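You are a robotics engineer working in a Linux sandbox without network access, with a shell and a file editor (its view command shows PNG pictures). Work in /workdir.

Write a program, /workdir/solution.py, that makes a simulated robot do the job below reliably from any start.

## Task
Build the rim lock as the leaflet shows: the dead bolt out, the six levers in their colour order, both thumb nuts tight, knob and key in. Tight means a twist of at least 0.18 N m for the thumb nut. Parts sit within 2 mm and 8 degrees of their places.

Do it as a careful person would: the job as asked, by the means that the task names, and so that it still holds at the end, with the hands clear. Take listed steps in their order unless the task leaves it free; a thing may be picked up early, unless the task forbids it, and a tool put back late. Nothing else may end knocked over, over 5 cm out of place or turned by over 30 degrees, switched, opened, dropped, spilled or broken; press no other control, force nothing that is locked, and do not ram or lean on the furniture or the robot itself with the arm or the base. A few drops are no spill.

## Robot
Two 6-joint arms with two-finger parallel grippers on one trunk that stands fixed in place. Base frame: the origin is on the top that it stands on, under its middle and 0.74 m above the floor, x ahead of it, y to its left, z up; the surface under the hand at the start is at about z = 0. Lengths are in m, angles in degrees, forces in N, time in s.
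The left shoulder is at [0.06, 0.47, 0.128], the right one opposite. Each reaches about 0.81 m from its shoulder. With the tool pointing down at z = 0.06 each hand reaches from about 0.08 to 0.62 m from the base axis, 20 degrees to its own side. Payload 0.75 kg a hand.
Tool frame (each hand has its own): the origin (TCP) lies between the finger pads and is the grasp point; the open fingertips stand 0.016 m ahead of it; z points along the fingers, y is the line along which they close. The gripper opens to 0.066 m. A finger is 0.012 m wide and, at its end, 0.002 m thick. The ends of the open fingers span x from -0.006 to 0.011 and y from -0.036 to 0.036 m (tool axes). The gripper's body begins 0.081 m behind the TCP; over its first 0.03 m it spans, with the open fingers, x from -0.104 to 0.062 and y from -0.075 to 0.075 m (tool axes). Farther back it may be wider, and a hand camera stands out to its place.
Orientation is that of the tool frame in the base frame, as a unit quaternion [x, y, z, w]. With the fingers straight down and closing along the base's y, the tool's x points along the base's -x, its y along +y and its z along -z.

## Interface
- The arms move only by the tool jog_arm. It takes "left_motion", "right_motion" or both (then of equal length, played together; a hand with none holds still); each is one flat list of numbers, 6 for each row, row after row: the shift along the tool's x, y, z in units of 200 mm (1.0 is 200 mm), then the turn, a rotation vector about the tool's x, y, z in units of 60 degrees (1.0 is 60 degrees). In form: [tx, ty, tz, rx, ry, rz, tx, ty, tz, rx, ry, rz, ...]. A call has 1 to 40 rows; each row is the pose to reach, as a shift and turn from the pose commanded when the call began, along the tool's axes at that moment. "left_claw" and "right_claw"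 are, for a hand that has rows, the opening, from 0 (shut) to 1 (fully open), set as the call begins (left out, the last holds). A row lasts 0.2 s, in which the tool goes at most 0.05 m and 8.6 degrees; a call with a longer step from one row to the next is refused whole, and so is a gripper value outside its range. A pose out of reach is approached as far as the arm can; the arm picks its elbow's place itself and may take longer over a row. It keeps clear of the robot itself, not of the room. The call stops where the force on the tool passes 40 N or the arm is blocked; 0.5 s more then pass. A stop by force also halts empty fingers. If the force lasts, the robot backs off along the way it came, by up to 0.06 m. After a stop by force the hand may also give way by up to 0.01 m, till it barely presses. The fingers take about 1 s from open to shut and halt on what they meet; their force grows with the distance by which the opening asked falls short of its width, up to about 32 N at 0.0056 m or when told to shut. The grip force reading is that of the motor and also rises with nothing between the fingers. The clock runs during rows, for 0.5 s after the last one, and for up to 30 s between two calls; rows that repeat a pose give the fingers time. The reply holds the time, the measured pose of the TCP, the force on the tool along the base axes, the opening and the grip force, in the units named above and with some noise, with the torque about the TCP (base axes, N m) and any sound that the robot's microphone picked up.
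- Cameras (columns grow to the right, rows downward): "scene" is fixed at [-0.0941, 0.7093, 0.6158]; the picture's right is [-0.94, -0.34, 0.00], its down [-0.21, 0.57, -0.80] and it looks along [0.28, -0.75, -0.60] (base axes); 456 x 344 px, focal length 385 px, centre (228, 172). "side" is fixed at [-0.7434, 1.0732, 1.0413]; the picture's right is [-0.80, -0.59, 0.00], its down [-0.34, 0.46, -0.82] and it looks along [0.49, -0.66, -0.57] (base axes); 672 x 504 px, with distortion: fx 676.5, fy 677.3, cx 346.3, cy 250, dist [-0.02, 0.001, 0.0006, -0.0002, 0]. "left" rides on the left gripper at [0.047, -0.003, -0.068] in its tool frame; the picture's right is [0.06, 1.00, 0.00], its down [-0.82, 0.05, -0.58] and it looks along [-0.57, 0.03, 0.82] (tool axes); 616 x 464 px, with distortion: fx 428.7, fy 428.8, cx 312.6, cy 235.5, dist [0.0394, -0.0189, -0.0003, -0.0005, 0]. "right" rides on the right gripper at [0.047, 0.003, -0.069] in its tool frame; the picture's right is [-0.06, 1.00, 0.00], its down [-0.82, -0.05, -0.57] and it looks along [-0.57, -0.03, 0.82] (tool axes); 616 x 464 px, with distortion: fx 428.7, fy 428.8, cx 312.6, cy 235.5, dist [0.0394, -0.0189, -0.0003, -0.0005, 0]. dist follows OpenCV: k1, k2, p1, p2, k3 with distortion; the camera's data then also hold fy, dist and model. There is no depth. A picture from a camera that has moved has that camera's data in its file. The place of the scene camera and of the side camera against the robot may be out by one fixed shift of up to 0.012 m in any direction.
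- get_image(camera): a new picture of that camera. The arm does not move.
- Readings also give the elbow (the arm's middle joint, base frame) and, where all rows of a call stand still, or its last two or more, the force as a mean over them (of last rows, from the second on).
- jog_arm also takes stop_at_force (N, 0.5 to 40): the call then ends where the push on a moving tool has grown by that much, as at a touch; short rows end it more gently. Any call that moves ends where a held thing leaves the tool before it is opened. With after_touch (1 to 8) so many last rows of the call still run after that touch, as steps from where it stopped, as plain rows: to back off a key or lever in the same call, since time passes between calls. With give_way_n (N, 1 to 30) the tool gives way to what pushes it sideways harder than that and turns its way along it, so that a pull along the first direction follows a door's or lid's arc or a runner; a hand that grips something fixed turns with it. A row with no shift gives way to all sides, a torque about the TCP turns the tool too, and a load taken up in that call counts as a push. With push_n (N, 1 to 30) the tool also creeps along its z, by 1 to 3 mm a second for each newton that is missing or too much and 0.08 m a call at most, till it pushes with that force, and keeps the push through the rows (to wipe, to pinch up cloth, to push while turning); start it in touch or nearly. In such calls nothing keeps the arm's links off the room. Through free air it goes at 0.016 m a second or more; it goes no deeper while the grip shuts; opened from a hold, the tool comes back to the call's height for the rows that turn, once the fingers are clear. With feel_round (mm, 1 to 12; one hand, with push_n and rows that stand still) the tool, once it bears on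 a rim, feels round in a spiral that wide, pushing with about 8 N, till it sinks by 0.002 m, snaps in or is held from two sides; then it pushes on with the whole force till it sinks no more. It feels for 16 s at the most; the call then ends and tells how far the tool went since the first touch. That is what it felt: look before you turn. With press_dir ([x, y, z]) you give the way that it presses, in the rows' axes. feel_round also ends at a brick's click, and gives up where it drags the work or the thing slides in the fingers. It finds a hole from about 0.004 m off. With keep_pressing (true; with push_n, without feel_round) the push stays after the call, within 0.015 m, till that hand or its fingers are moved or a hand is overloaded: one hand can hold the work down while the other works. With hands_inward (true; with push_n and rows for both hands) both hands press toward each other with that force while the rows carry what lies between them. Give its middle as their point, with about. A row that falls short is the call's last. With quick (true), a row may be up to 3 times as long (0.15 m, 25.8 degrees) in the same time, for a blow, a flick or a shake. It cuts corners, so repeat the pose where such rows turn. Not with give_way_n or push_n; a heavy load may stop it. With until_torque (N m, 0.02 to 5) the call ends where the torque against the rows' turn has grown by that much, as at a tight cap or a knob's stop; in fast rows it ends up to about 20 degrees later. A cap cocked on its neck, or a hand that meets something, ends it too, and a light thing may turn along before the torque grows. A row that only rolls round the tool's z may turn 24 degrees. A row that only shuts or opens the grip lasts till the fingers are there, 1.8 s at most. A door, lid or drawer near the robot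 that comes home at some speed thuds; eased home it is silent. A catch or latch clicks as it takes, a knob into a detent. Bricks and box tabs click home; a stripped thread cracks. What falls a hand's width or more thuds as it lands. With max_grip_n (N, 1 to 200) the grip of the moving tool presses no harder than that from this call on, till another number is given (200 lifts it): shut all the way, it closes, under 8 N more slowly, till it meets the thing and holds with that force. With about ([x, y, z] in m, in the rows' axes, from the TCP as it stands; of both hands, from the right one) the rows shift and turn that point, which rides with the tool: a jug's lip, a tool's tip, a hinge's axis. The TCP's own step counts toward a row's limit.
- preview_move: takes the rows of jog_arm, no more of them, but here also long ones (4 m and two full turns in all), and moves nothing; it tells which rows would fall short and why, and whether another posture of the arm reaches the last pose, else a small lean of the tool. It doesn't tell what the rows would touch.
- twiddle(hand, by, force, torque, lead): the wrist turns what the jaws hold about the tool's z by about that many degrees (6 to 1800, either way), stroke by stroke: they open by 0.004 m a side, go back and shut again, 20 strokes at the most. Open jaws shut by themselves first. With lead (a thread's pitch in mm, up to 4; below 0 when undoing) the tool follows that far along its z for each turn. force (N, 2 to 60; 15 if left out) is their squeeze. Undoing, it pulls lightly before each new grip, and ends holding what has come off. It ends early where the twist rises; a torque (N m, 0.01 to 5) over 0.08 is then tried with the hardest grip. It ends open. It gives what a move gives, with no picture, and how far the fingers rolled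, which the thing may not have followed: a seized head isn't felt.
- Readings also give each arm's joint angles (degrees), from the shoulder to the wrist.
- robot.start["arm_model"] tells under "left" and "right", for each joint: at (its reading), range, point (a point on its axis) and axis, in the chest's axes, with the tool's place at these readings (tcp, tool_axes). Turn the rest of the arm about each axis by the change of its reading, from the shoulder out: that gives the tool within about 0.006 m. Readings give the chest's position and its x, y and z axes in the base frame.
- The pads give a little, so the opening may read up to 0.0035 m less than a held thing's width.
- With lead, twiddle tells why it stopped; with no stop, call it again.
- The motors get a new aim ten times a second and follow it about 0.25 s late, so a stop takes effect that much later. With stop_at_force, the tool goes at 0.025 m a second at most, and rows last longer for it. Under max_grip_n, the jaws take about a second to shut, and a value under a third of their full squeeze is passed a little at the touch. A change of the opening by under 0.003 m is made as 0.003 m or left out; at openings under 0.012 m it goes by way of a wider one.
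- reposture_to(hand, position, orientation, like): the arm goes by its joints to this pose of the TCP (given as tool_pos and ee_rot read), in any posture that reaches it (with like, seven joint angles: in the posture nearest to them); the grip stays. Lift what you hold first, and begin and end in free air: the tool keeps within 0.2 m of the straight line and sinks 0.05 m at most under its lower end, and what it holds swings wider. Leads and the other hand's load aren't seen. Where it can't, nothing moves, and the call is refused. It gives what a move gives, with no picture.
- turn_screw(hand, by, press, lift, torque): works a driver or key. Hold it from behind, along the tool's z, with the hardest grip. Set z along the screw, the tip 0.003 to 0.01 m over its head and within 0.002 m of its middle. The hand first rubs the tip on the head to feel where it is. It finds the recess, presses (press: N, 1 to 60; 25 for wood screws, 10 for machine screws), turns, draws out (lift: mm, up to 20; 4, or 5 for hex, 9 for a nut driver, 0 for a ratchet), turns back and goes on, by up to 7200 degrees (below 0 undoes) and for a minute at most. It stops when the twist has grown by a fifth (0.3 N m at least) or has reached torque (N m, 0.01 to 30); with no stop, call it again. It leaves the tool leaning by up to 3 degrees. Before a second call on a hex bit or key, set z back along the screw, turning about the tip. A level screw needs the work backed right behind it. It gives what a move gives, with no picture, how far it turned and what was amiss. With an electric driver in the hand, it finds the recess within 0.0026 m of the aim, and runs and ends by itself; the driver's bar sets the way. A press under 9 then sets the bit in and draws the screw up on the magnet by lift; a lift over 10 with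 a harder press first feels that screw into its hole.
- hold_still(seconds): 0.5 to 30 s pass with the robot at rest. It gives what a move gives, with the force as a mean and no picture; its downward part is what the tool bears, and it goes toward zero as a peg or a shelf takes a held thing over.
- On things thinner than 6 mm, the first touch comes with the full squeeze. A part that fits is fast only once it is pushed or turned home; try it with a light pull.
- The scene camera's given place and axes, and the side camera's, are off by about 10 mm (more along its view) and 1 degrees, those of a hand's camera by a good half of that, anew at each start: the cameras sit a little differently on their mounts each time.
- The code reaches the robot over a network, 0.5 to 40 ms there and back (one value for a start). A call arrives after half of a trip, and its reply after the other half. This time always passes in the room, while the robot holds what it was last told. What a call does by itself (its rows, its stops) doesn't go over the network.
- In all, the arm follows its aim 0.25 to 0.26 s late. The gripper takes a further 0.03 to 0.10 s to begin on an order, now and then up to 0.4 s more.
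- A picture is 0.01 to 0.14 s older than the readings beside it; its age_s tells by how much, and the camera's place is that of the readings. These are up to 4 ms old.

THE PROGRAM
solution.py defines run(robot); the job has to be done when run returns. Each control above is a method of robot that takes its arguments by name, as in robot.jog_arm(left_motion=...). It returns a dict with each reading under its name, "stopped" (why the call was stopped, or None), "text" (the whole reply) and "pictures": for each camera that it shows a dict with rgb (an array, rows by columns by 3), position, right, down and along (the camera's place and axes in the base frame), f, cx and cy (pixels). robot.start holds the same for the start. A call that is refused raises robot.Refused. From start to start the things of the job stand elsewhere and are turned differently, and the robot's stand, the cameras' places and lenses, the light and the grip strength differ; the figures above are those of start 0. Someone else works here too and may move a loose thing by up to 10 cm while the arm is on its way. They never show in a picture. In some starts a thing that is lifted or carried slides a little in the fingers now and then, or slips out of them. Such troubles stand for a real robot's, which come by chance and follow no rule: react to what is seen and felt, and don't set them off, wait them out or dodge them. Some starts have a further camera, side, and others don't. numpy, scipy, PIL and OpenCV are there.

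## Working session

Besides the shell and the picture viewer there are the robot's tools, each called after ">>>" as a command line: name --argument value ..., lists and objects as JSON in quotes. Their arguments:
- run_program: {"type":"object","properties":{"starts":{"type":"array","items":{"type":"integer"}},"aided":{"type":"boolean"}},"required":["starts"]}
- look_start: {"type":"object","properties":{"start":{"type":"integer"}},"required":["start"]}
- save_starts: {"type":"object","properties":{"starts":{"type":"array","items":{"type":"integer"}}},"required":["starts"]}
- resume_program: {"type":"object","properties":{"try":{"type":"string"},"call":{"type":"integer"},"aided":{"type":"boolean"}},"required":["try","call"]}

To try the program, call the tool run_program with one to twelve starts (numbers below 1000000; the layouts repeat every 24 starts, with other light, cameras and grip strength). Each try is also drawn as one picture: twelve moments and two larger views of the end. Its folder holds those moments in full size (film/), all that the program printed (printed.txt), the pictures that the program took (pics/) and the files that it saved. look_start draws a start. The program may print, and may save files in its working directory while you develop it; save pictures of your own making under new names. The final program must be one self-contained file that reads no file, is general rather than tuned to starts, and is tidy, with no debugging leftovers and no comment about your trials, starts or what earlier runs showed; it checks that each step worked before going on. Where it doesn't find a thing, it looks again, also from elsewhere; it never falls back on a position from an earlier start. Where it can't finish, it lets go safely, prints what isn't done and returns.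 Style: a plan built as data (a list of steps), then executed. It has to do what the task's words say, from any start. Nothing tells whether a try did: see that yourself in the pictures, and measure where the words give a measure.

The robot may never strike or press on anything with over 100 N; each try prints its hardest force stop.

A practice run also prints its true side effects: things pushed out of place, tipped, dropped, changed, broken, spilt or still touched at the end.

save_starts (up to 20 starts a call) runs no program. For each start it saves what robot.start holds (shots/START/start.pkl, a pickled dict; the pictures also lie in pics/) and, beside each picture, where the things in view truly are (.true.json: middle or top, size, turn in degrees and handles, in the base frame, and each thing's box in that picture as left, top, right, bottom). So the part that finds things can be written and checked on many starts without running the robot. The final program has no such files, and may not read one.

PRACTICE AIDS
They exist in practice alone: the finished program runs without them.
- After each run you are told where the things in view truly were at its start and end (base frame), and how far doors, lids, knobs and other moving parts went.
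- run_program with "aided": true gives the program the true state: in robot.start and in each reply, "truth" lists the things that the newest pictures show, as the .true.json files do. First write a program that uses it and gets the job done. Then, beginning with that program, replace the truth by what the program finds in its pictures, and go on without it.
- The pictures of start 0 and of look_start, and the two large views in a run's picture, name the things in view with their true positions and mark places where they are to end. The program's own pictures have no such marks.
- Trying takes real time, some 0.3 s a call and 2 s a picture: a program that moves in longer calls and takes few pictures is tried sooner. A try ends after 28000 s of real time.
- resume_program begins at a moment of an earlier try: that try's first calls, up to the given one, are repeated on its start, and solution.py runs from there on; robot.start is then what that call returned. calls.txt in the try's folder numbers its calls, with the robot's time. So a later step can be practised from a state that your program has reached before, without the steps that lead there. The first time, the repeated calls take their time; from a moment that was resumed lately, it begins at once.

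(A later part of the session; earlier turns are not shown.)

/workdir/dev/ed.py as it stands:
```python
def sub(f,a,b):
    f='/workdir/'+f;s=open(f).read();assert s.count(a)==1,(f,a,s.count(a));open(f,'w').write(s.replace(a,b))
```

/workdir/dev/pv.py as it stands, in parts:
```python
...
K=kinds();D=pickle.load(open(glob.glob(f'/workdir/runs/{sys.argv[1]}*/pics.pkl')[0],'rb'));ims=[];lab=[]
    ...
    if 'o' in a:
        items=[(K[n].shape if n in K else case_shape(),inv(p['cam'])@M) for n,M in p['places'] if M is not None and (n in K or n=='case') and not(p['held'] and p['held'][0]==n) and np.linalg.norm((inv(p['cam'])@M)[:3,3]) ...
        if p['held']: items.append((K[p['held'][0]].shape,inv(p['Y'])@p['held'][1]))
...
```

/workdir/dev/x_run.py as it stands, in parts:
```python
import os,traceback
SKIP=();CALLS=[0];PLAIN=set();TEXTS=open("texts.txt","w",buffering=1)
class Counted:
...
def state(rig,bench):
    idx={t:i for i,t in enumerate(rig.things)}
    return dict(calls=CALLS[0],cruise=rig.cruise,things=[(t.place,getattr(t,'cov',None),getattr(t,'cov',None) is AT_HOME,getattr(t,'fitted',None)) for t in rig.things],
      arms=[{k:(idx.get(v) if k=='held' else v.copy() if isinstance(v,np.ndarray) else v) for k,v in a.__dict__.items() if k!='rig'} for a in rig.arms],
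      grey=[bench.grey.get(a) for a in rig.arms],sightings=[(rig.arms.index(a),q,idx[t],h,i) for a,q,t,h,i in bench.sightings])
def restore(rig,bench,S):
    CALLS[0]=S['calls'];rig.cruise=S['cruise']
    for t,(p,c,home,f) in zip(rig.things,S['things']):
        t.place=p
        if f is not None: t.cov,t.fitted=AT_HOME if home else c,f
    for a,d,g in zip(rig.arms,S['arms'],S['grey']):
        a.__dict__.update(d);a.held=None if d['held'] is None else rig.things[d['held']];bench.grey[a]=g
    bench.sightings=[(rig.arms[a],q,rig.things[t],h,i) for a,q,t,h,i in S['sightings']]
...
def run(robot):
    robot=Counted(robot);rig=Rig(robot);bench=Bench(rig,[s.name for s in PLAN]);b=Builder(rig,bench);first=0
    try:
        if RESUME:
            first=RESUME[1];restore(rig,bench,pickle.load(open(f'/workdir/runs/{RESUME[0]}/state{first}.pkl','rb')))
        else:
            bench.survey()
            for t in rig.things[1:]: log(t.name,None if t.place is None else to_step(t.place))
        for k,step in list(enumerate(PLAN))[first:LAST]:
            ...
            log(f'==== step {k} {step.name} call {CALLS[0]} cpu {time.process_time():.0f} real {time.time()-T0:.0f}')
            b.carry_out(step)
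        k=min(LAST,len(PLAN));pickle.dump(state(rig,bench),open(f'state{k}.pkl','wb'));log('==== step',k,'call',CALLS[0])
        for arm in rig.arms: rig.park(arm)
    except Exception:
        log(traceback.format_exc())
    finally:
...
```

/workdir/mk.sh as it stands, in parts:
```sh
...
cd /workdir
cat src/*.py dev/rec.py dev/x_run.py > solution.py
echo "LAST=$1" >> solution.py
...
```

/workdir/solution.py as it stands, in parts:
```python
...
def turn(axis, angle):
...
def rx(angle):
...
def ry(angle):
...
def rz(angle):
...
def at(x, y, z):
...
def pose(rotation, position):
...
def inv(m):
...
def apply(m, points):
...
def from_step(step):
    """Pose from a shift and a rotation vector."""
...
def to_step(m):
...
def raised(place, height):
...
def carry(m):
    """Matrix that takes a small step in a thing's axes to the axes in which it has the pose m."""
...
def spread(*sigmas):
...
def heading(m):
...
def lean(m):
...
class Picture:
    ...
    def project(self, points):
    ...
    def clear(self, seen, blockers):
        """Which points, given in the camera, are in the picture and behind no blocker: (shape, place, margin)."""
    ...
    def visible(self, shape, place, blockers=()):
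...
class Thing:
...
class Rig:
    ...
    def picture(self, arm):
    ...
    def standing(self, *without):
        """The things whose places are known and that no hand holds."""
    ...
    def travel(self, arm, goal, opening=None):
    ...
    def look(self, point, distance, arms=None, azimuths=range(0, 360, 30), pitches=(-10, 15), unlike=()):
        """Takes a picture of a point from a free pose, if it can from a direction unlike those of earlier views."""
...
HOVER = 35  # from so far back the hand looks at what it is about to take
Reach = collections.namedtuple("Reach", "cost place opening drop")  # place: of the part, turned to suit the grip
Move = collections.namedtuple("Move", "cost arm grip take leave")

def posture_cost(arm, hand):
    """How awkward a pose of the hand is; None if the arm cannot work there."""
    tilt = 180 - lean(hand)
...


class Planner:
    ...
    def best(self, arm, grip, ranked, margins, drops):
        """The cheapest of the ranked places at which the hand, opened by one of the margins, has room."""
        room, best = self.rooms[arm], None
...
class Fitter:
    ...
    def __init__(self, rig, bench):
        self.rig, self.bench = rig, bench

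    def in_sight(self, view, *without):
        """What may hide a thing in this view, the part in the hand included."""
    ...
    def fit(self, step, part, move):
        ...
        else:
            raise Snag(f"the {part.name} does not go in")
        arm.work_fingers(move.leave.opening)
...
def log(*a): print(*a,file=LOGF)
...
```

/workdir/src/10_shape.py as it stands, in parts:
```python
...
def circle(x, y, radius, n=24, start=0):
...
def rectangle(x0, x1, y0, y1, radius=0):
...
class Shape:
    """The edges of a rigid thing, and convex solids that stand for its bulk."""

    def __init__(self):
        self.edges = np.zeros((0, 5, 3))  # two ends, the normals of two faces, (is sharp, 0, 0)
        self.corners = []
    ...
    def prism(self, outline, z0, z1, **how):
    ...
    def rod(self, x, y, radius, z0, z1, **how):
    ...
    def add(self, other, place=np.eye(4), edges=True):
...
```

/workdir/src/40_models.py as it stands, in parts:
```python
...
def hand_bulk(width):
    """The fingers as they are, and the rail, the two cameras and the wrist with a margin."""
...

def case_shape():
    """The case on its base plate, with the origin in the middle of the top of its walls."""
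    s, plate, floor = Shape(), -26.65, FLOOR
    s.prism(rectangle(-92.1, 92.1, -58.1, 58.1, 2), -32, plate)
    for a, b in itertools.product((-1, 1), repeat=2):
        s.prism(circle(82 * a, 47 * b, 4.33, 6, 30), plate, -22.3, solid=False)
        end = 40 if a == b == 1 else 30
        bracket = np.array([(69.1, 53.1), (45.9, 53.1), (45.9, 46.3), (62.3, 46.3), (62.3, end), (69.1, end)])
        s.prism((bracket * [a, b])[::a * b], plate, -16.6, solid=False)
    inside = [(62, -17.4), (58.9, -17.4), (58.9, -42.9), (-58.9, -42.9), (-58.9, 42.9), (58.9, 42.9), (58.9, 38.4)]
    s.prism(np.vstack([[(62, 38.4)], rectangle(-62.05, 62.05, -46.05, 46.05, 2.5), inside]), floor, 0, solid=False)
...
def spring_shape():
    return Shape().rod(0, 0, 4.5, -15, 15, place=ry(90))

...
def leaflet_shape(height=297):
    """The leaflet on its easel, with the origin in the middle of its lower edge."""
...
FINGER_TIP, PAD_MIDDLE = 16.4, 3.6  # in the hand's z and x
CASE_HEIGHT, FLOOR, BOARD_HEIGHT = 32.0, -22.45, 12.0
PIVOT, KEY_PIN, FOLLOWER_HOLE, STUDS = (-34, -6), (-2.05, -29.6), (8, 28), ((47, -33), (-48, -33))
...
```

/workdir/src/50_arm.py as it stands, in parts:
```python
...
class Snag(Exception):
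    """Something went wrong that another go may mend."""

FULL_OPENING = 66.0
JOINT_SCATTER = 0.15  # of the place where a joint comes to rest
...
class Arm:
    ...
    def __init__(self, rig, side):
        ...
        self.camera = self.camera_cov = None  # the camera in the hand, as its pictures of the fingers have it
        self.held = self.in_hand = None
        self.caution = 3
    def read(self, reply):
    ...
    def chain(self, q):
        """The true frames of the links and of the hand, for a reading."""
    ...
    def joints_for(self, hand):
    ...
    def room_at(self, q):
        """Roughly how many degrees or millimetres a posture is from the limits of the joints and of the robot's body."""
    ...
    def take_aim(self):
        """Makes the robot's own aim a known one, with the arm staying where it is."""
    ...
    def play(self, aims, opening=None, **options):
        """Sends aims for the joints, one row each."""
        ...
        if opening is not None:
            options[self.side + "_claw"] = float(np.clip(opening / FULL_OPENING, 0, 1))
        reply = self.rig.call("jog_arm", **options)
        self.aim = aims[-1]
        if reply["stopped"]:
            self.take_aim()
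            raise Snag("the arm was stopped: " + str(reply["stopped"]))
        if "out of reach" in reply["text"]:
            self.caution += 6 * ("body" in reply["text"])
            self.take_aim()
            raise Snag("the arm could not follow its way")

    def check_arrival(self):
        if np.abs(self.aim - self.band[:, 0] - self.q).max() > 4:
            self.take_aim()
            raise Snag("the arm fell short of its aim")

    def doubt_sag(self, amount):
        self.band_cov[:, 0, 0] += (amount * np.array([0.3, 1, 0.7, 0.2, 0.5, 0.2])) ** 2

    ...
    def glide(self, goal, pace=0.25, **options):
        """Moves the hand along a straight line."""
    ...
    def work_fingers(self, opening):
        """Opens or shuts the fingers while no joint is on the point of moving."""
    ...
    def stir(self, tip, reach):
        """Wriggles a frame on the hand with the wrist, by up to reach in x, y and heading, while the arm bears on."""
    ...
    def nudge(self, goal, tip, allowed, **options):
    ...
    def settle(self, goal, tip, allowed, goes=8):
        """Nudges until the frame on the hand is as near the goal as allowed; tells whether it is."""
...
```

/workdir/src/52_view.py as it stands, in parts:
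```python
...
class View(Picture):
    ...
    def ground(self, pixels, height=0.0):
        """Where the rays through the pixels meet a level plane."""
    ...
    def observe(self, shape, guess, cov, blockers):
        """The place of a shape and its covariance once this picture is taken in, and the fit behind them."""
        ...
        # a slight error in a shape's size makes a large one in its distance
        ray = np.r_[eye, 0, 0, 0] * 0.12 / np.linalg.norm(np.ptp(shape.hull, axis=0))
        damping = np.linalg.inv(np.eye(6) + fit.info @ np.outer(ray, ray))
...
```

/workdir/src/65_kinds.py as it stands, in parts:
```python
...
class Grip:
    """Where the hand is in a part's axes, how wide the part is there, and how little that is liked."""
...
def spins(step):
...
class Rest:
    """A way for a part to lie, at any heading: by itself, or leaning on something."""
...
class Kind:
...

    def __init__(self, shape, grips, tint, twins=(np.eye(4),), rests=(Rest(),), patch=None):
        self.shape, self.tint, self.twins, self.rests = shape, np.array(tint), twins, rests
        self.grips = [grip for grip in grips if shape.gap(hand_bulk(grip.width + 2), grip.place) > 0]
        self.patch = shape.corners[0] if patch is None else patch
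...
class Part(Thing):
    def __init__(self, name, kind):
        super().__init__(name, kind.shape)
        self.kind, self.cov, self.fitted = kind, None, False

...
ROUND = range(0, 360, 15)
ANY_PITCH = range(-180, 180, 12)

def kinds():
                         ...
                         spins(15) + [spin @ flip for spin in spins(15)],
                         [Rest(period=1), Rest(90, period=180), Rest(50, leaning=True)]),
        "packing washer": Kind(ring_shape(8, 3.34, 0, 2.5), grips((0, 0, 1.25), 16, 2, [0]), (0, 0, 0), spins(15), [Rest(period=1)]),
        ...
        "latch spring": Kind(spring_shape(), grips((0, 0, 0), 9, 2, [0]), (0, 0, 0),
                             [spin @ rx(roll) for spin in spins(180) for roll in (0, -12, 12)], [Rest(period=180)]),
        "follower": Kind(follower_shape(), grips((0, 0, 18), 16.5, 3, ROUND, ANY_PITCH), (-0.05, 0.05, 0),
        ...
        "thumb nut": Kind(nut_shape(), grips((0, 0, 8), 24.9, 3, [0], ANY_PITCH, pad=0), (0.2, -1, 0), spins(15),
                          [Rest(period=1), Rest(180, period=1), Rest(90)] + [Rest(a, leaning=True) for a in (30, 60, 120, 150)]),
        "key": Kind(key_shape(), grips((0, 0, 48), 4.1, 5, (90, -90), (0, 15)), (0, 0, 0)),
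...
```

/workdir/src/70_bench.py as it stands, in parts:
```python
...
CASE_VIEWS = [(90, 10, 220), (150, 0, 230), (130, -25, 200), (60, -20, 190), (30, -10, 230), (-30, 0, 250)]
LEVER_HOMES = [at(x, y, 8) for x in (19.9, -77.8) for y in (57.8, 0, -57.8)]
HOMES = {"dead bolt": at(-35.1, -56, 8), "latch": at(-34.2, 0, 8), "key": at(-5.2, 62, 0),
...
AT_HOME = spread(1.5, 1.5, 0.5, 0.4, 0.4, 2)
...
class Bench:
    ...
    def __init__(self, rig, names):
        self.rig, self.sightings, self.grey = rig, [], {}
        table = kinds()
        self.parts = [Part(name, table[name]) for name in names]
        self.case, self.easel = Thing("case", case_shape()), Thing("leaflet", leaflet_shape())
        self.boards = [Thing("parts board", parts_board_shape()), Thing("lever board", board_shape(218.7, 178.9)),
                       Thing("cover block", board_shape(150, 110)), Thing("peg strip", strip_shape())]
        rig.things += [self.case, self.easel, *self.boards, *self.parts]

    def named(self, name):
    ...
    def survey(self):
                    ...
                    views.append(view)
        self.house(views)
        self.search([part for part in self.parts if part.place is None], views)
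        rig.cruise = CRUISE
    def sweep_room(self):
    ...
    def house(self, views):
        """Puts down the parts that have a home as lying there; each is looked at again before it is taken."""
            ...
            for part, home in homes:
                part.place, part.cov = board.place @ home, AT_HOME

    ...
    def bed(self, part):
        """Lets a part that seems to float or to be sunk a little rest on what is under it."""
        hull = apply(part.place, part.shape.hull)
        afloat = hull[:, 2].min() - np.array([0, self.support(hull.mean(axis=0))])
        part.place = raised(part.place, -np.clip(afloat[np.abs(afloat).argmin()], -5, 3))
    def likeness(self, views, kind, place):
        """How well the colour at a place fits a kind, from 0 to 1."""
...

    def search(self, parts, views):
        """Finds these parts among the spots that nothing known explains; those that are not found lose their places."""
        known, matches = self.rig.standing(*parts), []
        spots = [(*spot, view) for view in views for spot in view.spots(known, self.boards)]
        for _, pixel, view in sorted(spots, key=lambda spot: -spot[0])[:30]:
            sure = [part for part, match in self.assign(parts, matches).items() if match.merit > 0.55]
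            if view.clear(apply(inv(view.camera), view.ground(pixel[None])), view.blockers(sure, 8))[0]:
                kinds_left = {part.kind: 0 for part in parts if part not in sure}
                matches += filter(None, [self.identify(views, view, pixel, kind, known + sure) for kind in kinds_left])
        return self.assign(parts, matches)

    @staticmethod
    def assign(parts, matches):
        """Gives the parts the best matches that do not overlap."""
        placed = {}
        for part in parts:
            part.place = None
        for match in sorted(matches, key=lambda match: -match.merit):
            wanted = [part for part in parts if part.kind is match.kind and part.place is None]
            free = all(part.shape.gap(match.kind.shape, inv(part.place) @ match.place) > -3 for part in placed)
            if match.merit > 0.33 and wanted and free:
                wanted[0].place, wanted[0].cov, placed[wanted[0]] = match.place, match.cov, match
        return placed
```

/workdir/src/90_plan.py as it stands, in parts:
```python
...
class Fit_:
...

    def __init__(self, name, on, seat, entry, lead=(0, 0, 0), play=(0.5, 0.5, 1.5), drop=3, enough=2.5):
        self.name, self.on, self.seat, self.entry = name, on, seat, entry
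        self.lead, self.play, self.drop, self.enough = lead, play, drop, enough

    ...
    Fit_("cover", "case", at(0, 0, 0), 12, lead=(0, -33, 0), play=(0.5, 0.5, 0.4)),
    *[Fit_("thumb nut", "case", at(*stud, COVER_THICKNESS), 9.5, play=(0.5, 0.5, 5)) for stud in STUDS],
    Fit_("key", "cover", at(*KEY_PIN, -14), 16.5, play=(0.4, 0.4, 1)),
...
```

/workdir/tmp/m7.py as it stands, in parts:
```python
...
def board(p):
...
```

View /workdir/tmp/a.png

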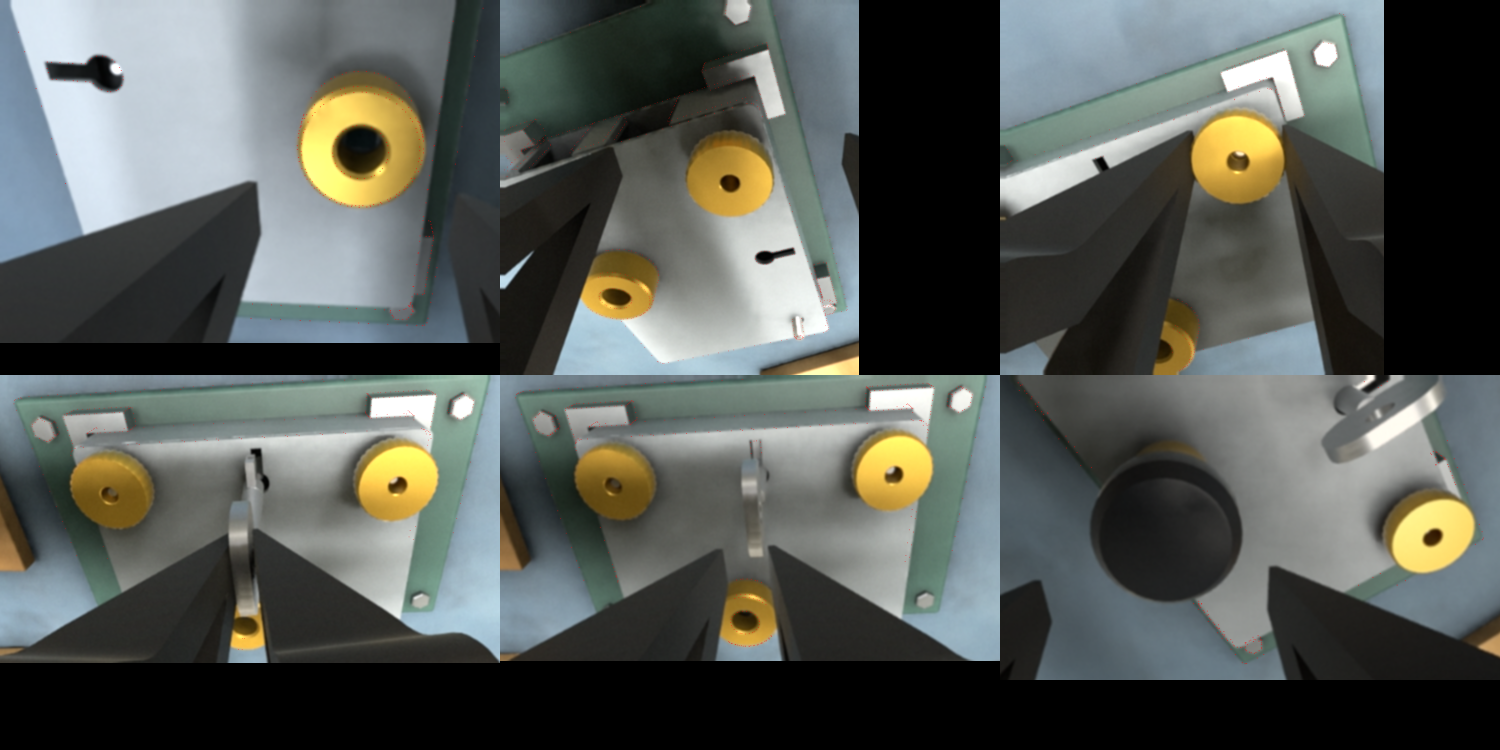

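```bash
cd /workdir && python3 - <<'EOF'
exec(open('dev/ed.py').read())
sub('src/40_models.py','''def case_shape():
    """The case on its base plate, with the origin in the middle of the top of its walls."""
    s, plate, floor = Shape(), -26.65, FLOOR
    s.prism(rectangle(-92.1, 92.1, -58.1, 58.1, 2), -32, plate)
    for a, b in itertools.product((-1, 1), repeat=2):
        s.prism(circle(82 * a, 47 * b, 4.33, 6, 30), plate, -22.3, solid=False)
        end = 40 if a == b == 1 else 30
        bracket = np.array([(69.1, 53.1), (45.9, 53.1), (45.9, 46.3), (62.3, 46.3), (62.3, end), (69.1, end)])
        s.prism((bracket * [a, b])[::a * b], plate, -16.6, solid=False)
    inside''','''def jig_shape():
    """The plate and the brackets between which the case lies with a little play, in the case's axes."""
    s = Shape().prism(rectangle(-92.1, 92.1, -58.1, 58.1, 2), -32, PLATE)
    for a, b in itertools.product((-1, 1), repeat=2):
        s.prism(circle(82 * a, 47 * b, 4.33, 6, 30), PLATE, -22.3, solid=False)
        end = 40 if a == b == 1 else 30
        bracket = np.array([(69.1, 53.1), (45.9, 53.1), (45.9, 46.3), (62.3, 46.3), (62.3, end), (69.1, end)])
        s.prism((bracket * [a, b])[::a * b], PLATE, -16.6, solid=False)
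    return s


def case_shape():
    """The case, with the origin in the middle of the top of its walls."""
    s, plate, floor = Shape(), PLATE, FLOOR
    inside''')
sub('src/40_models.py','CASE_HEIGHT, FLOOR, BOARD_HEIGHT = 32.0, -22.45, 12.0','CASE_HEIGHT, FLOOR, PLATE, BOARD_HEIGHT = 33.5, -22.45, -26.65, 12.0')
sub('src/40_models.py','return Shape().rod(0, 0, 4.5, -15, 15, place=ry(90))','return Shape(vague=1.0).rod(0, 0, 4.4, -15, 15, place=ry(90))')
sub('src/10_shape.py','''    def __init__(self):
''','''    def __init__(self, vague=0.12):
        self.vague = vague  # how far its size may be from what pictures show
''')
sub('src/52_view.py','np.r_[eye, 0, 0, 0] * 0.12 /','np.r_[eye, 0, 0, 0] * shape.vague /')
sub('src/70_bench.py','''        self.case, self.easel = Thing("case", case_shape()), Thing("leaflet", leaflet_shape())
''','''        self.case, self.easel = Thing("case", jig_shape().add(case_shape())), Thing("leaflet", leaflet_shape())
        self.jig = Thing("jig", jig_shape())
''')
sub('src/70_bench.py','[self.case, self.easel, *self.boards, *self.parts]','[self.case, self.jig, self.easel, *self.boards, *self.parts]')
sub('src/70_bench.py','''        self.house(views)
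''','''        self.jig.place, self.case.shape = self.case.place, case_shape()
        self.house(views)
''')
sub('src/70_bench.py','part.place, part.cov = board.place @ home, AT_HOME','part.place, part.cov, part.sure = board.place @ home, AT_HOME, True')
sub('src/70_bench.py','''        hull = apply(part.place, part.shape.hull)
        afloat =''','''        if min(lean(part.place), 180 - lean(part.place)) < 7:
            middle = part.shape.hull.mean(axis=0)
            turned = rz(heading(part.place)) @ rx(180 * (lean(part.place) > 90))
            part.place = at(*apply(part.place, middle)) @ turned @ at(*-middle)
            part.cov = at(*middle)[0, 0] * carry(at(*middle)) @ spread(1, 1, 0.5, 0.3, 0.3, 2) @ carry(at(*middle)).T
        hull = apply(part.place, part.shape.hull)
        afloat =''')
sub('src/70_bench.py','at(*middle)[0, 0] * carry','carry')
sub('src/70_bench.py','''    def search(self, parts, views):
        """Finds these parts among the spots that nothing known explains; those that are not found lose their places."""
        known, matches = self.rig.standing(*parts), []
        spots = [(*spot, view) for view in views for spot in view.spots(known, self.boards)]
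''','''    def search(self, parts, views, hint=None):
        """Finds these parts among the spots that nothing known explains; those that are not found lose their places."""
        known, matches = self.rig.standing(*parts), []
        spots = [(*spot, view) for view in views for spot in view.spots(known, self.boards)]
        if hint is not None:
            spots += [(np.inf, view.project(apply(inv(view.camera), hint)), view) for view in views]
''')
sub('src/70_bench.py','''            if view.clear(apply(inv(view.camera), view.ground(pixel[None])), view.blockers(sure, 8))[0]:
''','''            if view.clear(apply(inv(view.camera), view.ground(pixel[None])), view.blockers(sure, 8)[1:])[0]:
''')
sub('src/70_bench.py','''        return self.assign(parts, matches)

    @staticmethod
    def assign(parts, matches):''','''        return self.assign(parts, matches)

    def inspect(self, part):
        """Looks at a part from close by and from two sides; tells whether it is there."""
        point, views = apply(part.place, part.kind.patch).mean(axis=0), []
        for _ in range(3):
            views += filter(None, [self.rig.look(point, 130 + part.kind.size, unlike=views)])
            match = len(views) > 1 and self.search([part], views, point).get(part)
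            note("inspect", part.name, len(views), match and match.merit, match and to_step(part.place))
            if match and match.merit > part.kind.plain:
                self.bed(part)
                return True
        self.duds.append((part.kind, point))
        part.place = None
        return False

    def find(self, part):
        """Finds a part where it was last seen, else round about there, else anywhere."""
        last, self.duds = part.place, []
        if last is not None and self.inspect(part):
            return
        wide = [[(*last[:2, 3], 0)] * 3] if last is not None else []
        for points in wide + [None, TABLE_GRID]:
            views = [] if points else self.sweep_room()
            for point in points or []:
                views += filter(None, [self.rig.look(point, 250, unlike=views[-2:] if points is not TABLE_GRID else ())])
            for _ in range(3):
                self.search([other for other in self.parts if other.place is None], views)
                if part.place is None:
                    break
                if self.inspect(part):
                    return
        raise Lost(f"the {part.name} was not found")

    def assign(self, parts, matches):''')
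sub('src/70_bench.py','''            if match.merit > 0.33 and wanted and free:
''','''            point = apply(match.place, match.kind.patch).mean(axis=0)
            dud = any(kind is match.kind and np.linalg.norm(point - spot) < 12 for kind, spot in self.duds)
            if match.merit > 0.3 and wanted and free and not dud:
''')
sub('src/70_bench.py','self.rig, self.sightings, self.grey = rig, [], {}','self.rig, self.sightings, self.grey, self.duds = rig, [], {}, []')
sub('src/70_bench.py','''LEVER_HOMES =''','''TABLE_GRID = [(x, y * (-1) ** k, 0) for k, x in enumerate((10, 150, 290, 420)) for y in range(-450, 451, 150)]
LEVER_HOMES =''')
sub('src/50_arm.py','''FULL_OPENING = 66.0''','''class Lost(Exception):
    """Something went wrong that no further go will mend."""


FULL_OPENING = 66.0''')
sub('src/50_arm.py','''        if reply["stopped"]:
            self.take_aim()
''','''        if reply["stopped"]:
            self.take_aim()
            if "until_torque" in options and "torque" in reply["stopped"]:
                return False
''')
sub('src/50_arm.py','''            raise Snag("the arm could not follow its way")
''','''            raise Snag("the arm could not follow its way")
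        return True

    def roll(self, angle, stride, **options):
        """Turns the last joint to an angle in rows of a given stride; tells whether no torque ended that."""
        aims = np.linspace(self.aim, np.r_[self.aim[:5], angle], int(abs(angle - self.aim[5]) / stride) + 2)[1:]
        aims = np.vstack([aims, aims[-1:]])
        return all(self.play(aims[k:k + 40], **options) for k in range(0, len(aims), 40))
''')
sub('src/65_kinds.py','''rests=(Rest(),), patch=None):
        self.shape, self.tint, self.twins, self.rests = shape, np.array(tint), twins, rests
''','''rests=(Rest(),), patch=None, plain=0.45, topple=8):
        self.shape, self.tint, self.twins, self.rests = shape, np.array(tint), twins, rests
        self.plain = plain  # how well it matches a picture at the least
        self.topple = topple  # how far it may lean when it is let go, and yet come to stand
''')
sub('src/65_kinds.py','self.kind, self.cov, self.fitted = kind, None, False','self.kind, self.cov, self.sure, self.fitted = kind, None, False, False')
sub('src/65_kinds.py','Rest(50, leaning=True)]),','Rest(50, leaning=True)], topple=30),')
sub('src/65_kinds.py','[Rest(period=180)]),','[Rest(period=180)], plain=0.3),')
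sub('src/65_kinds.py','for a in (30, 60, 120, 150)]),','for a in (30, 60, 120, 150)],\n                          topple=35),')
sub('src/65_kinds.py','ANY_PITCH = range(-180, 180, 12)','ANY_PITCH = range(-180, 180, 10)')
EOF
cat > src/75_planner.py <<'EOF'


# ---------------------------------------------------------------- choosing grips

HOVER = 35  # from so far back the hand looks at what it is about to take
Reach = collections.namedtuple("Reach", "cost place opening drop")  # place: of the part, turned to suit the grip
Move = collections.namedtuple("Move", "cost arm grip take leave")


def posture_cost(arm, hand):
    """How awkward a pose of the hand is; None if the arm cannot work there."""
    tilt = 180 - lean(hand)
    q = arm.joints_for(hand) if tilt < 58 else None
    room = arm.room_at(q)
    if room < 4 or arm.room_at(arm.joints_for(raised(hand, 45))) < 2:
        return None
    return (tilt / 30) ** 2 + max(0, 1 - room / 25) + (max(0, 70 - q[2]) / 30) ** 2 + abs(q[5]) / 400


class Planner:
    """Chooses the arm and the grip with which a part can be both taken where it is and left somewhere else."""

    def __init__(self, rig, bench, part):
        self.rig, self.bench, self.part = rig, bench, part
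        self.rooms = {arm: rig.room(arm, part) for arm in rig.arms}

    def ranked(self, arm, grip, places):
        costs = [(posture_cost(arm, place @ grip.place), extra, place) for extra, place in places]
        return sorted([(cost + extra, place) for cost, extra, place in costs if cost is not None], key=lambda c: c[0])

    def best(self, arm, grip, ranked, margins, drops):
        """The cheapest of the ranked places at which the hand, opened by one of the margins, has room."""
        room, best = self.rooms[arm], None
        for cost, place in ranked:
            for (k, margin), drop in itertools.product(enumerate(margins), drops):
                opening, hand = min(FULL_OPENING, grip.width + 2 * margin), raised(place, drop) @ grip.place
                least = cost + 0.4 * k + 0.25 * drop
                if best and least >= best.cost:
                    continue
                gap = room.gap(hand_bulk(opening), hand)
                total = least + 0.5 * max(0, 3 - gap)
                ways = raised(hand, 15), raised(hand, 40), hand @ at(0, 0, -HOVER)
                if gap > 0.5 and (not best or total < best.cost) and all(room.gap(hand_bulk(opening), h) > 0.5 for h in ways):
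                    best = Reach(total, place, opening, drop)
        return best

    def leave(self, arm, grip, targets, most_drop):
        drops = [drop for drop in (0, 1.5, 3, 5, 7, 9.5) if drop <= most_drop]
        return self.best(arm, grip, self.ranked(arm, grip, targets), (3, 2), drops)

    def plan(self, grips, targets, most_drop):
        """The best Move, or None; targets gives (cost, place) for all places where a grip may leave the part."""
        sources, options, best = [(0, self.part.place @ twin) for twin in self.part.kind.twins], [], None
        for arm, grip in itertools.product(self.rig.arms, grips):
            takes = self.ranked(arm, grip, sources)
            places = takes and targets(arm, grip)
            if places:
                options.append((grip.cost + takes[0][0] + min(cost for cost, _ in places), arm, grip, takes, places))
        for least, arm, grip, takes, places in sorted(options, key=lambda option: option[0]):
            if best and least >= best.cost:
                break
            take = self.best(arm, grip, takes, (7, 4.5, 2.5), [0])
            leave = take and self.leave(arm, grip, places, most_drop)
            if leave and (not best or grip.cost + take.cost + leave.cost < best.cost):
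                best = Move(grip.cost + take.cost + leave.cost, arm, grip, take, leave)
        return best

    @functools.cached_property
    def free_spots(self):
        """Points on the table between the boards that are far from everything, as (cost, point)."""
        fixed = [self.bench.jig, *self.bench.boards]
        table = ConvexHull(np.vstack([apply(thing.place, thing.shape.hull)[:, :2] for thing in fixed])).equations
        things = [thing for thing in self.rig.standing(self.part) if thing.name != "stand"]
        post, spots = Shape().rod(0, 0, 0.5, 1, 40), []
        for x, y in itertools.product(range(100, 401, 15), range(-330, 331, 15)):
            if (table @ (x, y, 1)).max() < -10:
                gap = min(thing.shape.gap(post, inv(thing.place) @ at(x, y, 0)) for thing in things)
                spots.append((max(0, 50 - gap + self.part.kind.size / 2) / 15 + np.hypot(x - 260, y) / 300, gap, (x, y)))
        chosen = []
        for cost, gap, point in sorted(spots):
            if gap > self.part.kind.size / 2 + 8 and all(np.hypot(*np.subtract(point, p)) > 50 for _, p in chosen):
                chosen.append((cost, point))
        return chosen[:8]

    def resting_places(self, arm, grip):
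        """Where a grip can put the part on the table so that it stands, or else lies a quarter turn nearer to that."""
        kind, options = self.part.kind, []
        for pitch in range(-50, 51, 5):
            turned = pose(ry(pitch) @ rx(180) @ inv(grip.place), (0, 0, 0))
            if lean(turned) <= kind.topple:
                options.append((2 * lean(turned) / kind.topple + (pitch / 30) ** 2, turned))
            elif lean(self.part.place) > 115 and abs(lean(turned) - 88) < 9:
                options.append((10 + abs(lean(turned) - 88) / 4, turned))
        places = []
        for (cost, turned), (extra, point) in itertools.product(sorted(options, key=lambda o: o[0])[:4], self.free_spots):
            hull = apply(turned, kind.shape.hull)
            middle = at(*-hull.mean(axis=0)[:2], -hull[:, 2].min()) @ turned
            places += [(cost + extra, at(*point, 0) @ spin @ middle) for spin in spins(45)]
        return places
EOF
cat > src/80_fitter.py <<'EOF'


# ---------------------------------------------------------------- handling parts

ARM_DOUBT = spread(0.8, 0.8, 0.8, 0.25, 0.25, 0.25)  # of a calibrated camera's place
CASE_PLAY = spread(0.8, 0.8, 0, 0, 0, 0.4)
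PADS = at(PAD_MIDDLE, 0, FINGER_TIP - 3)
SLIDES = spread(1, 0.3, 0.8, 1, 3, 1), spread(4, 0.5, 4, 4, 14, 4)  # of a part between the pads: usual, and after a slip


def note(*words):
    pass


class Handler:
    """Takes parts up and puts them down, looking before and after."""

    def __init__(self, rig, bench):
        self.rig, self.bench = rig, bench

    def in_sight(self, view, *without):
        """What may hide a thing in this view, the part in the hand included."""
        arm, blockers = view.arm, view.blockers(self.rig.standing(*without))
        if arm.held and arm.held not in without:
            blockers.append((arm.held.shape, inv(arm.camera) @ arm.in_hand, 1.5))
        return blockers

    def landmark(self):
        """What shows of the case, with its cover once that is on, and the things that this stands for."""
        case, cover = self.bench.case, self.bench.named("cover")[0]
        if cover.fitted:
            return Shape().add(case.shape).add(cover.shape), (case, cover)
        return case.shape, (case,)

    def set_by_case(self, view):
        """Sets the hand's place right by the case in a view; what is off in the level is partly put down to the case."""
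        arm, case, (shape, things) = view.arm, self.bench.case, self.landmark()
        place, _, fit = view.observe(shape, case.place, ARM_DOUBT + CASE_PLAY, self.in_sight(view, *things))
        note("case", fit.score, fit.count, to_step(inv(case.place) @ place))
        if fit.score < 0.3 or fit.count < 40:
            return False
        seen = to_step(inv(case.place) @ inv(view.fix) @ place)
        shift = case.place @ from_step(seen * (0.6, 0.6, 0, 0, 0, 0.5)) @ inv(case.place)
        for thing in [case] + [part for part in self.bench.parts if part.fitted]:
            thing.place = shift @ thing.place
        arm.fix = view.fix = case.place @ inv(place) @ view.fix
        return True

    def look_at_part(self, view, part, doubt):
        """Refines the place of a part that lies somewhere; tells whether it showed there."""
        place, cov, fit = view.observe(part.shape, part.place, part.cov + doubt, self.in_sight(view, part))
        note(part.name, fit.score, fit.count, to_step(inv(part.place) @ place))
        if fit.score > part.kind.plain:
            part.place, part.cov = place, cov
        return fit.score > part.kind.plain

    def look_in_hand(self, view):
        """Finds how the part sits between the fingers."""
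        arm, part = view.arm, view.arm.held
        axes, blockers = carry(inv(arm.in_hand) @ PADS), view.blockers([])
        usual, slipped = (view.observe(part.shape, arm.hand @ arm.in_hand, part.cov + axes @ slide @ axes.T, blockers)
                          for slide in SLIDES)
        best = slipped if slipped[2].score > usual[2].score + 0.06 else usual
        if best[2].score < part.kind.plain + 0.1:
            for angle, depth in itertools.product((-40, -20, 0, 20, 40), (0, 5)):
                guess = arm.hand @ PADS @ at(0, 0, depth) @ ry(angle) @ inv(PADS) @ arm.in_hand
                other = view.observe(part.shape, guess, part.cov + axes @ SLIDES[1] @ axes.T, blockers)
                best = other if other[2].score > best[2].score + 0.1 else best
        place, cov, fit = best
        note("in hand", usual[2].score, slipped[2].score, fit.score, fit.count, to_step(inv(PADS) @ inv(arm.hand) @ place @ inv(arm.in_hand) @ PADS))
        if fit.score > 0.7 * part.kind.plain:
            arm.in_hand, part.cov = inv(arm.hand) @ place, cov

    def check_hold(self, arm):
        if arm.width < arm.hold_width - min(3, arm.hold_width / 2):
            raise Snag(f"the {arm.held.name} slipped")

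    def take(self, part, move):
        arm, grip = move.arm, move.grip
        turned = inv(part.place) @ move.take.place
        arm.take_aim()
        self.rig.travel(arm, move.take.place @ grip.place @ at(0, 0, -HOVER), move.take.opening)
        part.sure, before = False, part.place
        if not self.look_at_part(self.rig.picture(arm), part, ARM_DOUBT):
            raise Snag(f"the {part.name} is not where it was")
        goal, tips = part.place @ turned @ grip.place, at(PAD_MIDDLE, 0, FINGER_TIP)
        arm.glide(goal @ at(0, 0, -14))
        arm.settle(goal @ at(0, 0, -14) @ tips, tips, (2, 1.3, 4, 2, 2, 2), goes=3)
        arm.glide(goal @ at(0, 0, -2.5))
        arm.settle(goal @ tips, tips, (1.3, 1.5, 0.7, 1.5, 2, 1.5))
        miss = arm.miss(goal @ tips, tips)
        note("before grip", miss)
        if np.linalg.norm(miss[:3]) > 4:
            raise Snag(f"the fingers did not get to the {part.name}")
        arm.work_fingers(0)
        note("after grip", arm.miss(goal @ tips, tips), arm.width)
        if not -4.5 < arm.width - grip.width < 2 or arm.width < 1.5:
            arm.work_fingers(move.take.opening)
            raise Snag(f"the fingers did not close on the {part.name} as they should")
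        arm.held, arm.in_hand, arm.hold_width = part, inv(arm.hand) @ part.place @ turned, arm.width
        off = (inv(grip.place) @ inv(arm.in_hand))[1, 3]
        arm.in_hand, part.cov = at(0, off, 0) @ arm.in_hand, spread(.3, .3, .3, .5, .5, .5)
        arm.doubt_sag(0.2)
        arm.glide(raised(arm.hand, 30), pace=0.2)
        self.check_hold(arm)

    def lower(self, arm, goal, tip, start, end, play, enough):
        """Feels a frame on the hand down onto a goal, from one height to another; tells whether it got near enough."""
        height, stalls = -arm.miss(goal, tip)[2], 0
        while height > end + (enough if stalls else 0.7) and stalls < 5:
            stride = 3.0 if height > start - 4 or stalls else 6.0
            arm.nudge(raised(goal, max(end - 0.5 - stalls, height - stride)), tip, (*play[:2], 0.5, 1, 1, play[2]), free=False)
            if stalls > 1:
                arm.stir(tip, (0.2 + 0.6 * stalls) * np.array([1, 1, play[2]]))
            self.check_hold(arm)
            last, height = height, -arm.miss(goal, tip)[2]
            note("  lower", stalls, arm.miss(goal, tip), arm.force)
            stalls = 0 if last - height > 1 else stalls + 1
        return height < end + enough

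    def let_go(self, arm, opening, place):
        arm.work_fingers(opening)
        arm.held.place, arm.held = place, None
        arm.doubt_sag(0.2)

    def back_off(self, arm):
        arm.glide(arm.hand @ at(0, 0, -HOVER - 5))

    def held_grip(self, arm):
        return Grip(inv(arm.in_hand), round(arm.hold_width + 1), 0)

    def set_down(self, arm):
        """Puts the part in the hand on a free spot of the table, as upright as it can."""
        part = arm.held
        self.look_in_hand(self.rig.picture(arm))
        planner, grip = Planner(self.rig, self.bench, part), self.held_grip(arm)
        leave = planner.leave(arm, grip, planner.resting_places(arm, grip), 5)
        if leave is None:
            raise Lost(f"there is no place to put the {part.name} down")
        note("set down", to_step(leave.place), lean(leave.place), leave.drop, 180 - lean(leave.place @ grip.place))
        self.rig.travel(arm, raised(leave.place, 20) @ grip.place)
        self.check_hold(arm)
        goal = at(*leave.place[:3, 3])
        tip = arm.in_hand @ inv(leave.place) @ goal
        arm.glide(raised(goal, leave.drop + 6) @ inv(tip))
        self.lower(arm, goal, tip, 6, leave.drop - 1.5, (3, 3, 5), 4)
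        self.let_go(arm, leave.opening + 4, leave.place)
        self.back_off(arm)
EOF
cat > src/85_builder.py <<'EOF'


# ---------------------------------------------------------------- building the lock

THREAD_START = 5.0  # how high a nut stands when it meets the thread
RUNNING_TWIST, TIGHT_TWIST = 0.15, 0.30  # N m beyond the wrist's friction


class Builder(Handler):
    """Carries out the steps of the plan."""

    def base(self, step):
        return self.bench.case if step.on == "case" else self.bench.named(step.on)[0]

    def seats(self, step, part):
        return [(0, self.base(step).place @ step.seat @ twin) for twin in part.kind.twins]

    def fetch(self, step, part):
        """Takes a part with a grip that can also fit it; if there is none, first puts it down better."""
        for _ in range(4):
            if not part.sure:
                self.bench.find(part)
            planner, grips = Planner(self.rig, self.bench, part), part.kind.grips
            direct = [grip for grip in grips if lean(grip.place) > 179] if step.screwed else grips
            move = planner.plan(direct, lambda arm, grip: self.seats(step, part), step.drop)
            note("move", move and (move.arm.side, round(move.cost, 1), move.take.opening, move.leave.opening, move.leave.drop, round(180 - lean(move.take.place @ move.grip.place)), round(180 - lean(move.leave.place @ move.grip.place))))
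            if move and move.cost < 9:
                self.take(part, move)
                return move.arm
            move = planner.plan(grips, planner.resting_places, 5)
            note("aside", move and (move.arm.side, round(move.cost, 1), move.take.opening, move.leave.opening, move.leave.drop, round(180 - lean(move.take.place @ move.grip.place)), round(180 - lean(move.leave.place @ move.grip.place))))
            if move is None:
                part.sure = False
                break
            self.take(part, move)
            self.set_down(move.arm)
        raise Snag(f"there is no way to take the {part.name}")

    def plan_leave(self, step, arm):
        """How the part, as it sits in the hand, can be left on its seat; else it is put down to be taken anew."""
        part, grip = arm.held, self.held_grip(arm)
        leave = Planner(self.rig, self.bench, part).leave(arm, grip, self.seats(step, part), step.drop + 2.5)
        if leave is None or step.screwed and lean(grip.place) < 174:
            self.set_down(arm)
            raise Snag(f"the {part.name} sat badly in the fingers")
        return leave

    def peek(self, arm):
        """Looks at the case past a part that hides it, from a little aside."""
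        home, (shape, things), room = arm.hand, self.landmark(), self.rig.room(arm)
        blockers, options = [(arm.held.shape, inv(arm.camera) @ arm.in_hand, 1.5)], []
        view = self.rig.picture(arm)
        for spin in spins(45):
            hand = at(*apply(spin, (30, 0, 12))) @ home
            if posture_cost(arm, hand) is not None and room.gap(hand_bulk(round(arm.width)), hand) > 8:
                place = inv(hand @ arm.camera) @ self.bench.case.place
                options.append((len(view.visible(shape, place, blockers + view.blockers([]))[0]), hand))
        if options:
            arm.glide(max(options, key=lambda option: option[0])[1])
            self.set_by_case(self.rig.picture(arm))
            arm.glide(home)

    def insert(self, step, arm):
        """Brings the part in the hand down onto its seat; returns how to leave it there."""
        part, base = arm.held, self.base(step)
        leave = self.plan_leave(step, arm)
        self.rig.travel(arm, raised(leave.place, step.entry + 10) @ inv(arm.in_hand))
        for _ in range(6):
            self.check_hold(arm)
            view = self.rig.picture(arm)
            self.look_in_hand(view)
            if not self.set_by_case(view):
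                self.peek(arm)
            elif base is not self.bench.case:
                self.look_at_part(view, base, spread(.4, .2, .05, .05, .05, .2))
            leave = self.plan_leave(step, arm)
            over = raised(leave.place, step.entry + 10) @ inv(arm.in_hand)
            if np.linalg.norm(to_step(inv(arm.hand) @ over)[3:]) > 5:
                self.rig.travel(arm, over)
                continue
            goal = at(*apply(base.place @ step.seat, step.lead)) @ rz(heading(self.bench.case.place))
            tip = arm.in_hand @ inv(leave.place) @ goal
            arm.settle(raised(goal, step.entry + 3.5), tip, (0.9, 0.9, 2, 2, 2, 1.5 * step.play[2]), goes=5)
            note("over", arm.miss(goal, tip), leave.drop, leave.opening)
            end = THREAD_START if step.screwed else leave.drop
            if self.lower(arm, goal, tip, step.entry, end, step.play, step.enough):
                return leave
            arm.glide(raised(goal, step.entry + 10) @ inv(tip))
        self.set_down(arm)
        raise Snag(f"the {part.name} does not go in")

    def grip_nut(self, arm, nut):
        """Turns the open hand back, centres its axis on the nut and shuts it; returns how far it may turn."""
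        room, load = self.rig.room(arm, nut), hand_bulk(round(arm.width))
        angles = [a for a in range(-165, 166, 15) if room.gap(load, arm.fix @ arm.chain(np.r_[arm.q[:5], a])[-1]) < 1]
        first = max([a + 15 for a in angles if a < arm.q[5]], default=-165)
        last = min([a - 15 for a in angles if a > arm.q[5]], default=165)
        arm.roll(first, 23)
        if not self.look_at_part(self.rig.picture(arm), nut, spread(.5, .5, .5, .1, .1, .1)):
            raise Snag("the nut does not show between the fingers")
        axis = inv(from_step(arm.offsets[9:])) @ at(0, 0, FINGER_TIP)
        goal = pose(rz(heading(arm.hand)) @ rx(180), apply(nut.place, (0, 0, 4.5)))
        arm.settle(goal, axis, (1.1, 1.1, 1.3, 2, 2, 20), goes=4)
        note("centred", arm.miss(goal, axis), to_step(inv(self.bench.case.place) @ nut.place)[:3])
        arm.work_fingers(0)
        if arm.width < 22:
            raise Snag("the fingers did not close on the nut")
        return last

    def screw(self, arm, nut):
        """Runs a nut down its stud in strokes of the wrist and tightens it; the fingers end open."""
        arm.roll(min(arm.aim[5] + 90, 165), 12)
        friction, opening = [], 34
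        self.let_go(arm, opening, arm.hand @ arm.in_hand)
        nut.cov = spread(.5, .5, .5, .5, .5, .5)
        for stroke in range(14):
            last = self.grip_nut(arm, nut)
            arm.roll(arm.aim[5] + 3, 1.5)
            friction.append(arm.twist)
            free = arm.roll(last, 14 if stroke < 4 else 7, until_torque=RUNNING_TWIST)
            note("stroke", stroke, free, friction[-1], arm.twist, arm.width, arm.q[5], arm.force)
            if not free and self.tighten(arm, last, min(np.median(friction), 0.12)):
                arm.work_fingers(opening)
                return
            arm.work_fingers(opening)
            nut.place = raised(nut.place, -0.7)
        raise Snag("the nut does not come tight")

    def tighten(self, arm, last, friction):
        """Turns on a little at a time until the wrist bears the twist that is wanted; tells whether it does."""
        for _ in range(40):
            if arm.aim[5] > last + 5 or arm.width < 22:
                break
            arm.roll(arm.aim[5] + (1.0 if arm.twist - friction > 0.08 else 3.0), 3.1)
            note("  tighten", arm.q[5], arm.aim[5] - arm.q[5], arm.twist, arm.width)
            if arm.twist - friction > TIGHT_TWIST:
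                return True
        return False

    def seated(self, step, part, view):
        """Whether a view shows the part on its seat."""
        self.set_by_case(view)
        seat = self.base(step).place @ step.seat
        part.place, part.cov = seat, spread(1, 1, 0.7, 2, 2, 2)
        if not self.look_at_part(view, part, 0):
            return False
        middle = part.shape.hull.mean(axis=0)
        miss = to_step(at(*-middle) @ inv(seat) @ part.place @ at(*middle))
        note("seated", miss, self.bench.likeness([view], part.kind, part.place))
        part.place = at(*(part.place - seat)[:2, 3], 0) @ seat @ rz(miss[5] * (len(part.kind.twins) == 1))
        return np.linalg.norm(miss[:2]) < 2.2 and abs(miss[2]) < 2.2 and np.linalg.norm(miss[3:5]) < 5

    def fit(self, step, part):
        arm = self.fetch(step, part)
        leave = self.insert(step, arm)
        if step.screwed:
            self.screw(arm, part)
        else:
            self.let_go(arm, leave.opening, leave.place)
        self.back_off(arm)
        if not self.seated(step, part, self.rig.picture(arm)):
            point = apply(self.base(step).place @ step.seat, part.kind.patch).mean(axis=0)
            view = self.rig.look(point, 140 + part.kind.size / 2)
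            if not (view and self.seated(step, part, view)):
                raise Snag(f"the {part.name} does not sit right")
        part.fitted = True

    def recover(self, arm):
        """Gets a hand clear after a snag, with nothing in it."""
        if arm.held and arm.width < arm.hold_width - min(3, arm.hold_width / 2):
            arm.held.place, arm.held = at(*(arm.hand @ arm.in_hand)[:2, 3], 0), None
        arm.take_aim()
        if not arm.held and arm.width > 1 and arm.gripping:
            arm.work_fingers(arm.width + 7)
        if arm.hand[2, 3] < 100:
            arm.glide(raised(arm.hand, 35))
        if arm.held:
            self.set_down(arm)

    def carry_out(self, step):
        for _ in range(6):
            loose = [part for part in self.bench.parts if part.name == step.name and not part.fitted]
            part = min(loose, key=lambda part: part.place is None)
            try:
                for arm in self.rig.arms if self.snagged else ():
                    self.recover(arm)
                self.snagged = False
                return self.fit(step, part)
            except Snag as snag:
                print(f"{step.name}: {snag}")
                note("SNAG", snag)
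                self.snagged, part.sure = True, False
        raise Lost(f"the {step.name} could not be fitted")
EOF
rm src/95_run.py
python3 - <<'EOF'
exec(open('dev/ed.py').read())
sub('src/80_fitter.py','''        self.rig, self.bench = rig, bench

    def in_sight''','''        self.rig, self.bench, self.snagged = rig, bench, False

    def in_sight''')
sub('src/50_arm.py','self.held = self.in_hand = None','self.held = self.in_hand = self.hold_width = None\n        self.gripping = False')
sub('src/50_arm.py','''/ FULL_OPENING, 0, 1))
''','''/ FULL_OPENING, 0, 1))
            self.gripping = opening == 0
''')
sub('src/90_plan.py','''drop=3, enough=2.5):''','''drop=3, enough=2.5, screwed=False):''')
sub('src/90_plan.py','''self.lead, self.play, self.drop, self.enough = lead, play, drop, enough''','''self.lead, self.play, self.drop, self.enough, self.screwed = lead, play, drop, enough, screwed''')
sub('src/90_plan.py','''9.5, play=(0.5, 0.5, 5)) for''','''9.5, play=(0.5, 0.5, 5), enough=1.8, screwed=True) for''')
s=open('src/90_plan.py').read().replace('Fit_','Step');open('src/90_plan.py','w').write(s)
sub('dev/x_run.py',"getattr(t,'cov',None) is AT_HOME","getattr(t,'sure',None)")
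sub('dev/x_run.py',"t.cov,t.fitted=AT_HOME if home else c,f","t.cov,t.sure,t.fitted=c,home,f")
sub('dev/x_run.py',"CALLS[0]=S['calls'];","bench.case.shape=case_shape();CALLS[0]=S['calls'];")
sub('dev/x_run.py',"            b.carry_out(step)\n","            b.carry_out(step)\n            for t in robot.last.get('truth') or []:\n                if TN.get(step.name,step.name.replace(' lever','-marked lever')) in t['name']: log('  truth',t['name'],t['centre'],t['yaw'],t['tilt'])\n")
sub('dev/x_run.py',"SKIP=();","TN={'latch':'latch bolt'};SKIP=();")
sub('dev/pv.py',"items=[(K[n].shape if n in K else case_shape()","items=[(K[n].shape if n in K else case_shape()")
EOF
./mk.sh 17; echo "SKIP=range(11)" >> solution.py
```

```text
(no output)
```

>>> run_program --starts '[0]' --aided true

```text
start 0: the program ran to its end; ended at 918 s after 518 calls; force stops 0; side effects: none; picture: runs/021_start0/film.png
truly, at the start (base frame, m): dead bolt middle [0.041, -0.192, 0.031], turned -94.0 degrees; red-marked lever middle [0.099, 0.195, 0.021], turned -79.0 degrees; white-marked lever middle [0.024, 0.28, 0.021], turned -79.0 degrees; blue-marked lever middle [0.156, 0.206, 0.021], turned -79.0 degrees; black-marked lever middle [0.081, 0.291, 0.021], turned -79.0 degrees; green-marked lever middle [0.042, 0.184, 0.021], turned -79.0 degrees; purple-marked lever middle [0.137, 0.302, 0.021], turned -79.0 degrees; key bush middle [0.262, -0.268, 0.017], turned 88.0 degrees; latch bolt middle [0.097, -0.197, 0.029], turned -94.0 degrees; knob follower middle [0.132, -0.358, 0.012], turned 155.0 degrees; latch spring middle [0.035, -0.298, 0.016], turned 176.0 degrees; rim lock cover middle [0.276, 0.269, 0.03], turned -86.0 degrees; door knob middle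 [0.263, -0.068, 0.034], turned -87.0 degrees; pipe key middle [0.157, -0.23, 0.042], turned -94.0 degrees; thumb nut middle [0.239, -0.138, 0.007], turned 15.0 degrees; thumb nut middle [0.194, -0.426, 0.007], turned -40.0 degrees
truly, at the end (base frame, m): dead bolt middle [0.041, -0.192, 0.031], turned -94.0 degrees; red-marked lever middle [0.099, 0.195, 0.021], turned -79.0 degrees; white-marked lever middle [0.024, 0.28, 0.021], turned -79.0 degrees; blue-marked lever middle [0.156, 0.206, 0.021], turned -79.0 degrees; black-marked lever middle [0.081, 0.291, 0.021], turned -79.0 degrees; green-marked lever middle [0.042, 0.184, 0.021], turned -79.0 degrees; purple-marked lever middle [0.137, 0.302, 0.021], turned -79.0 degrees; key bush middle [0.262, -0.268, 0.017], turned 88.0 degrees; latch bolt middle [0.097, -0.197, 0.029], turned -94.0 degrees; knob follower middle [0.212, -0.015, 0.021], turned -103.0 degrees; latch spring middle [0.035, -0.298, 0.017], turned 176.0 degrees; rim lock cover middle [0.183, -0.01, 0.041], turned -90.0 degrees; door knob middle [0.212, -0.018, 0.048], turned -103.0 degrees; pipe key middle [0.153, -0.008, 0.049], turned -90.0 degrees; thumb nut middle [0.151, 0.038, 0.042], turned 40.0 degrees; thumb nut middle [0.15, -0.057, 0.042], turned -150.0 degrees
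thumb nut: the arm was stopped: stopped in row 6 (right hand): the held thing left the tool; the commanded pose is now the measured one
```

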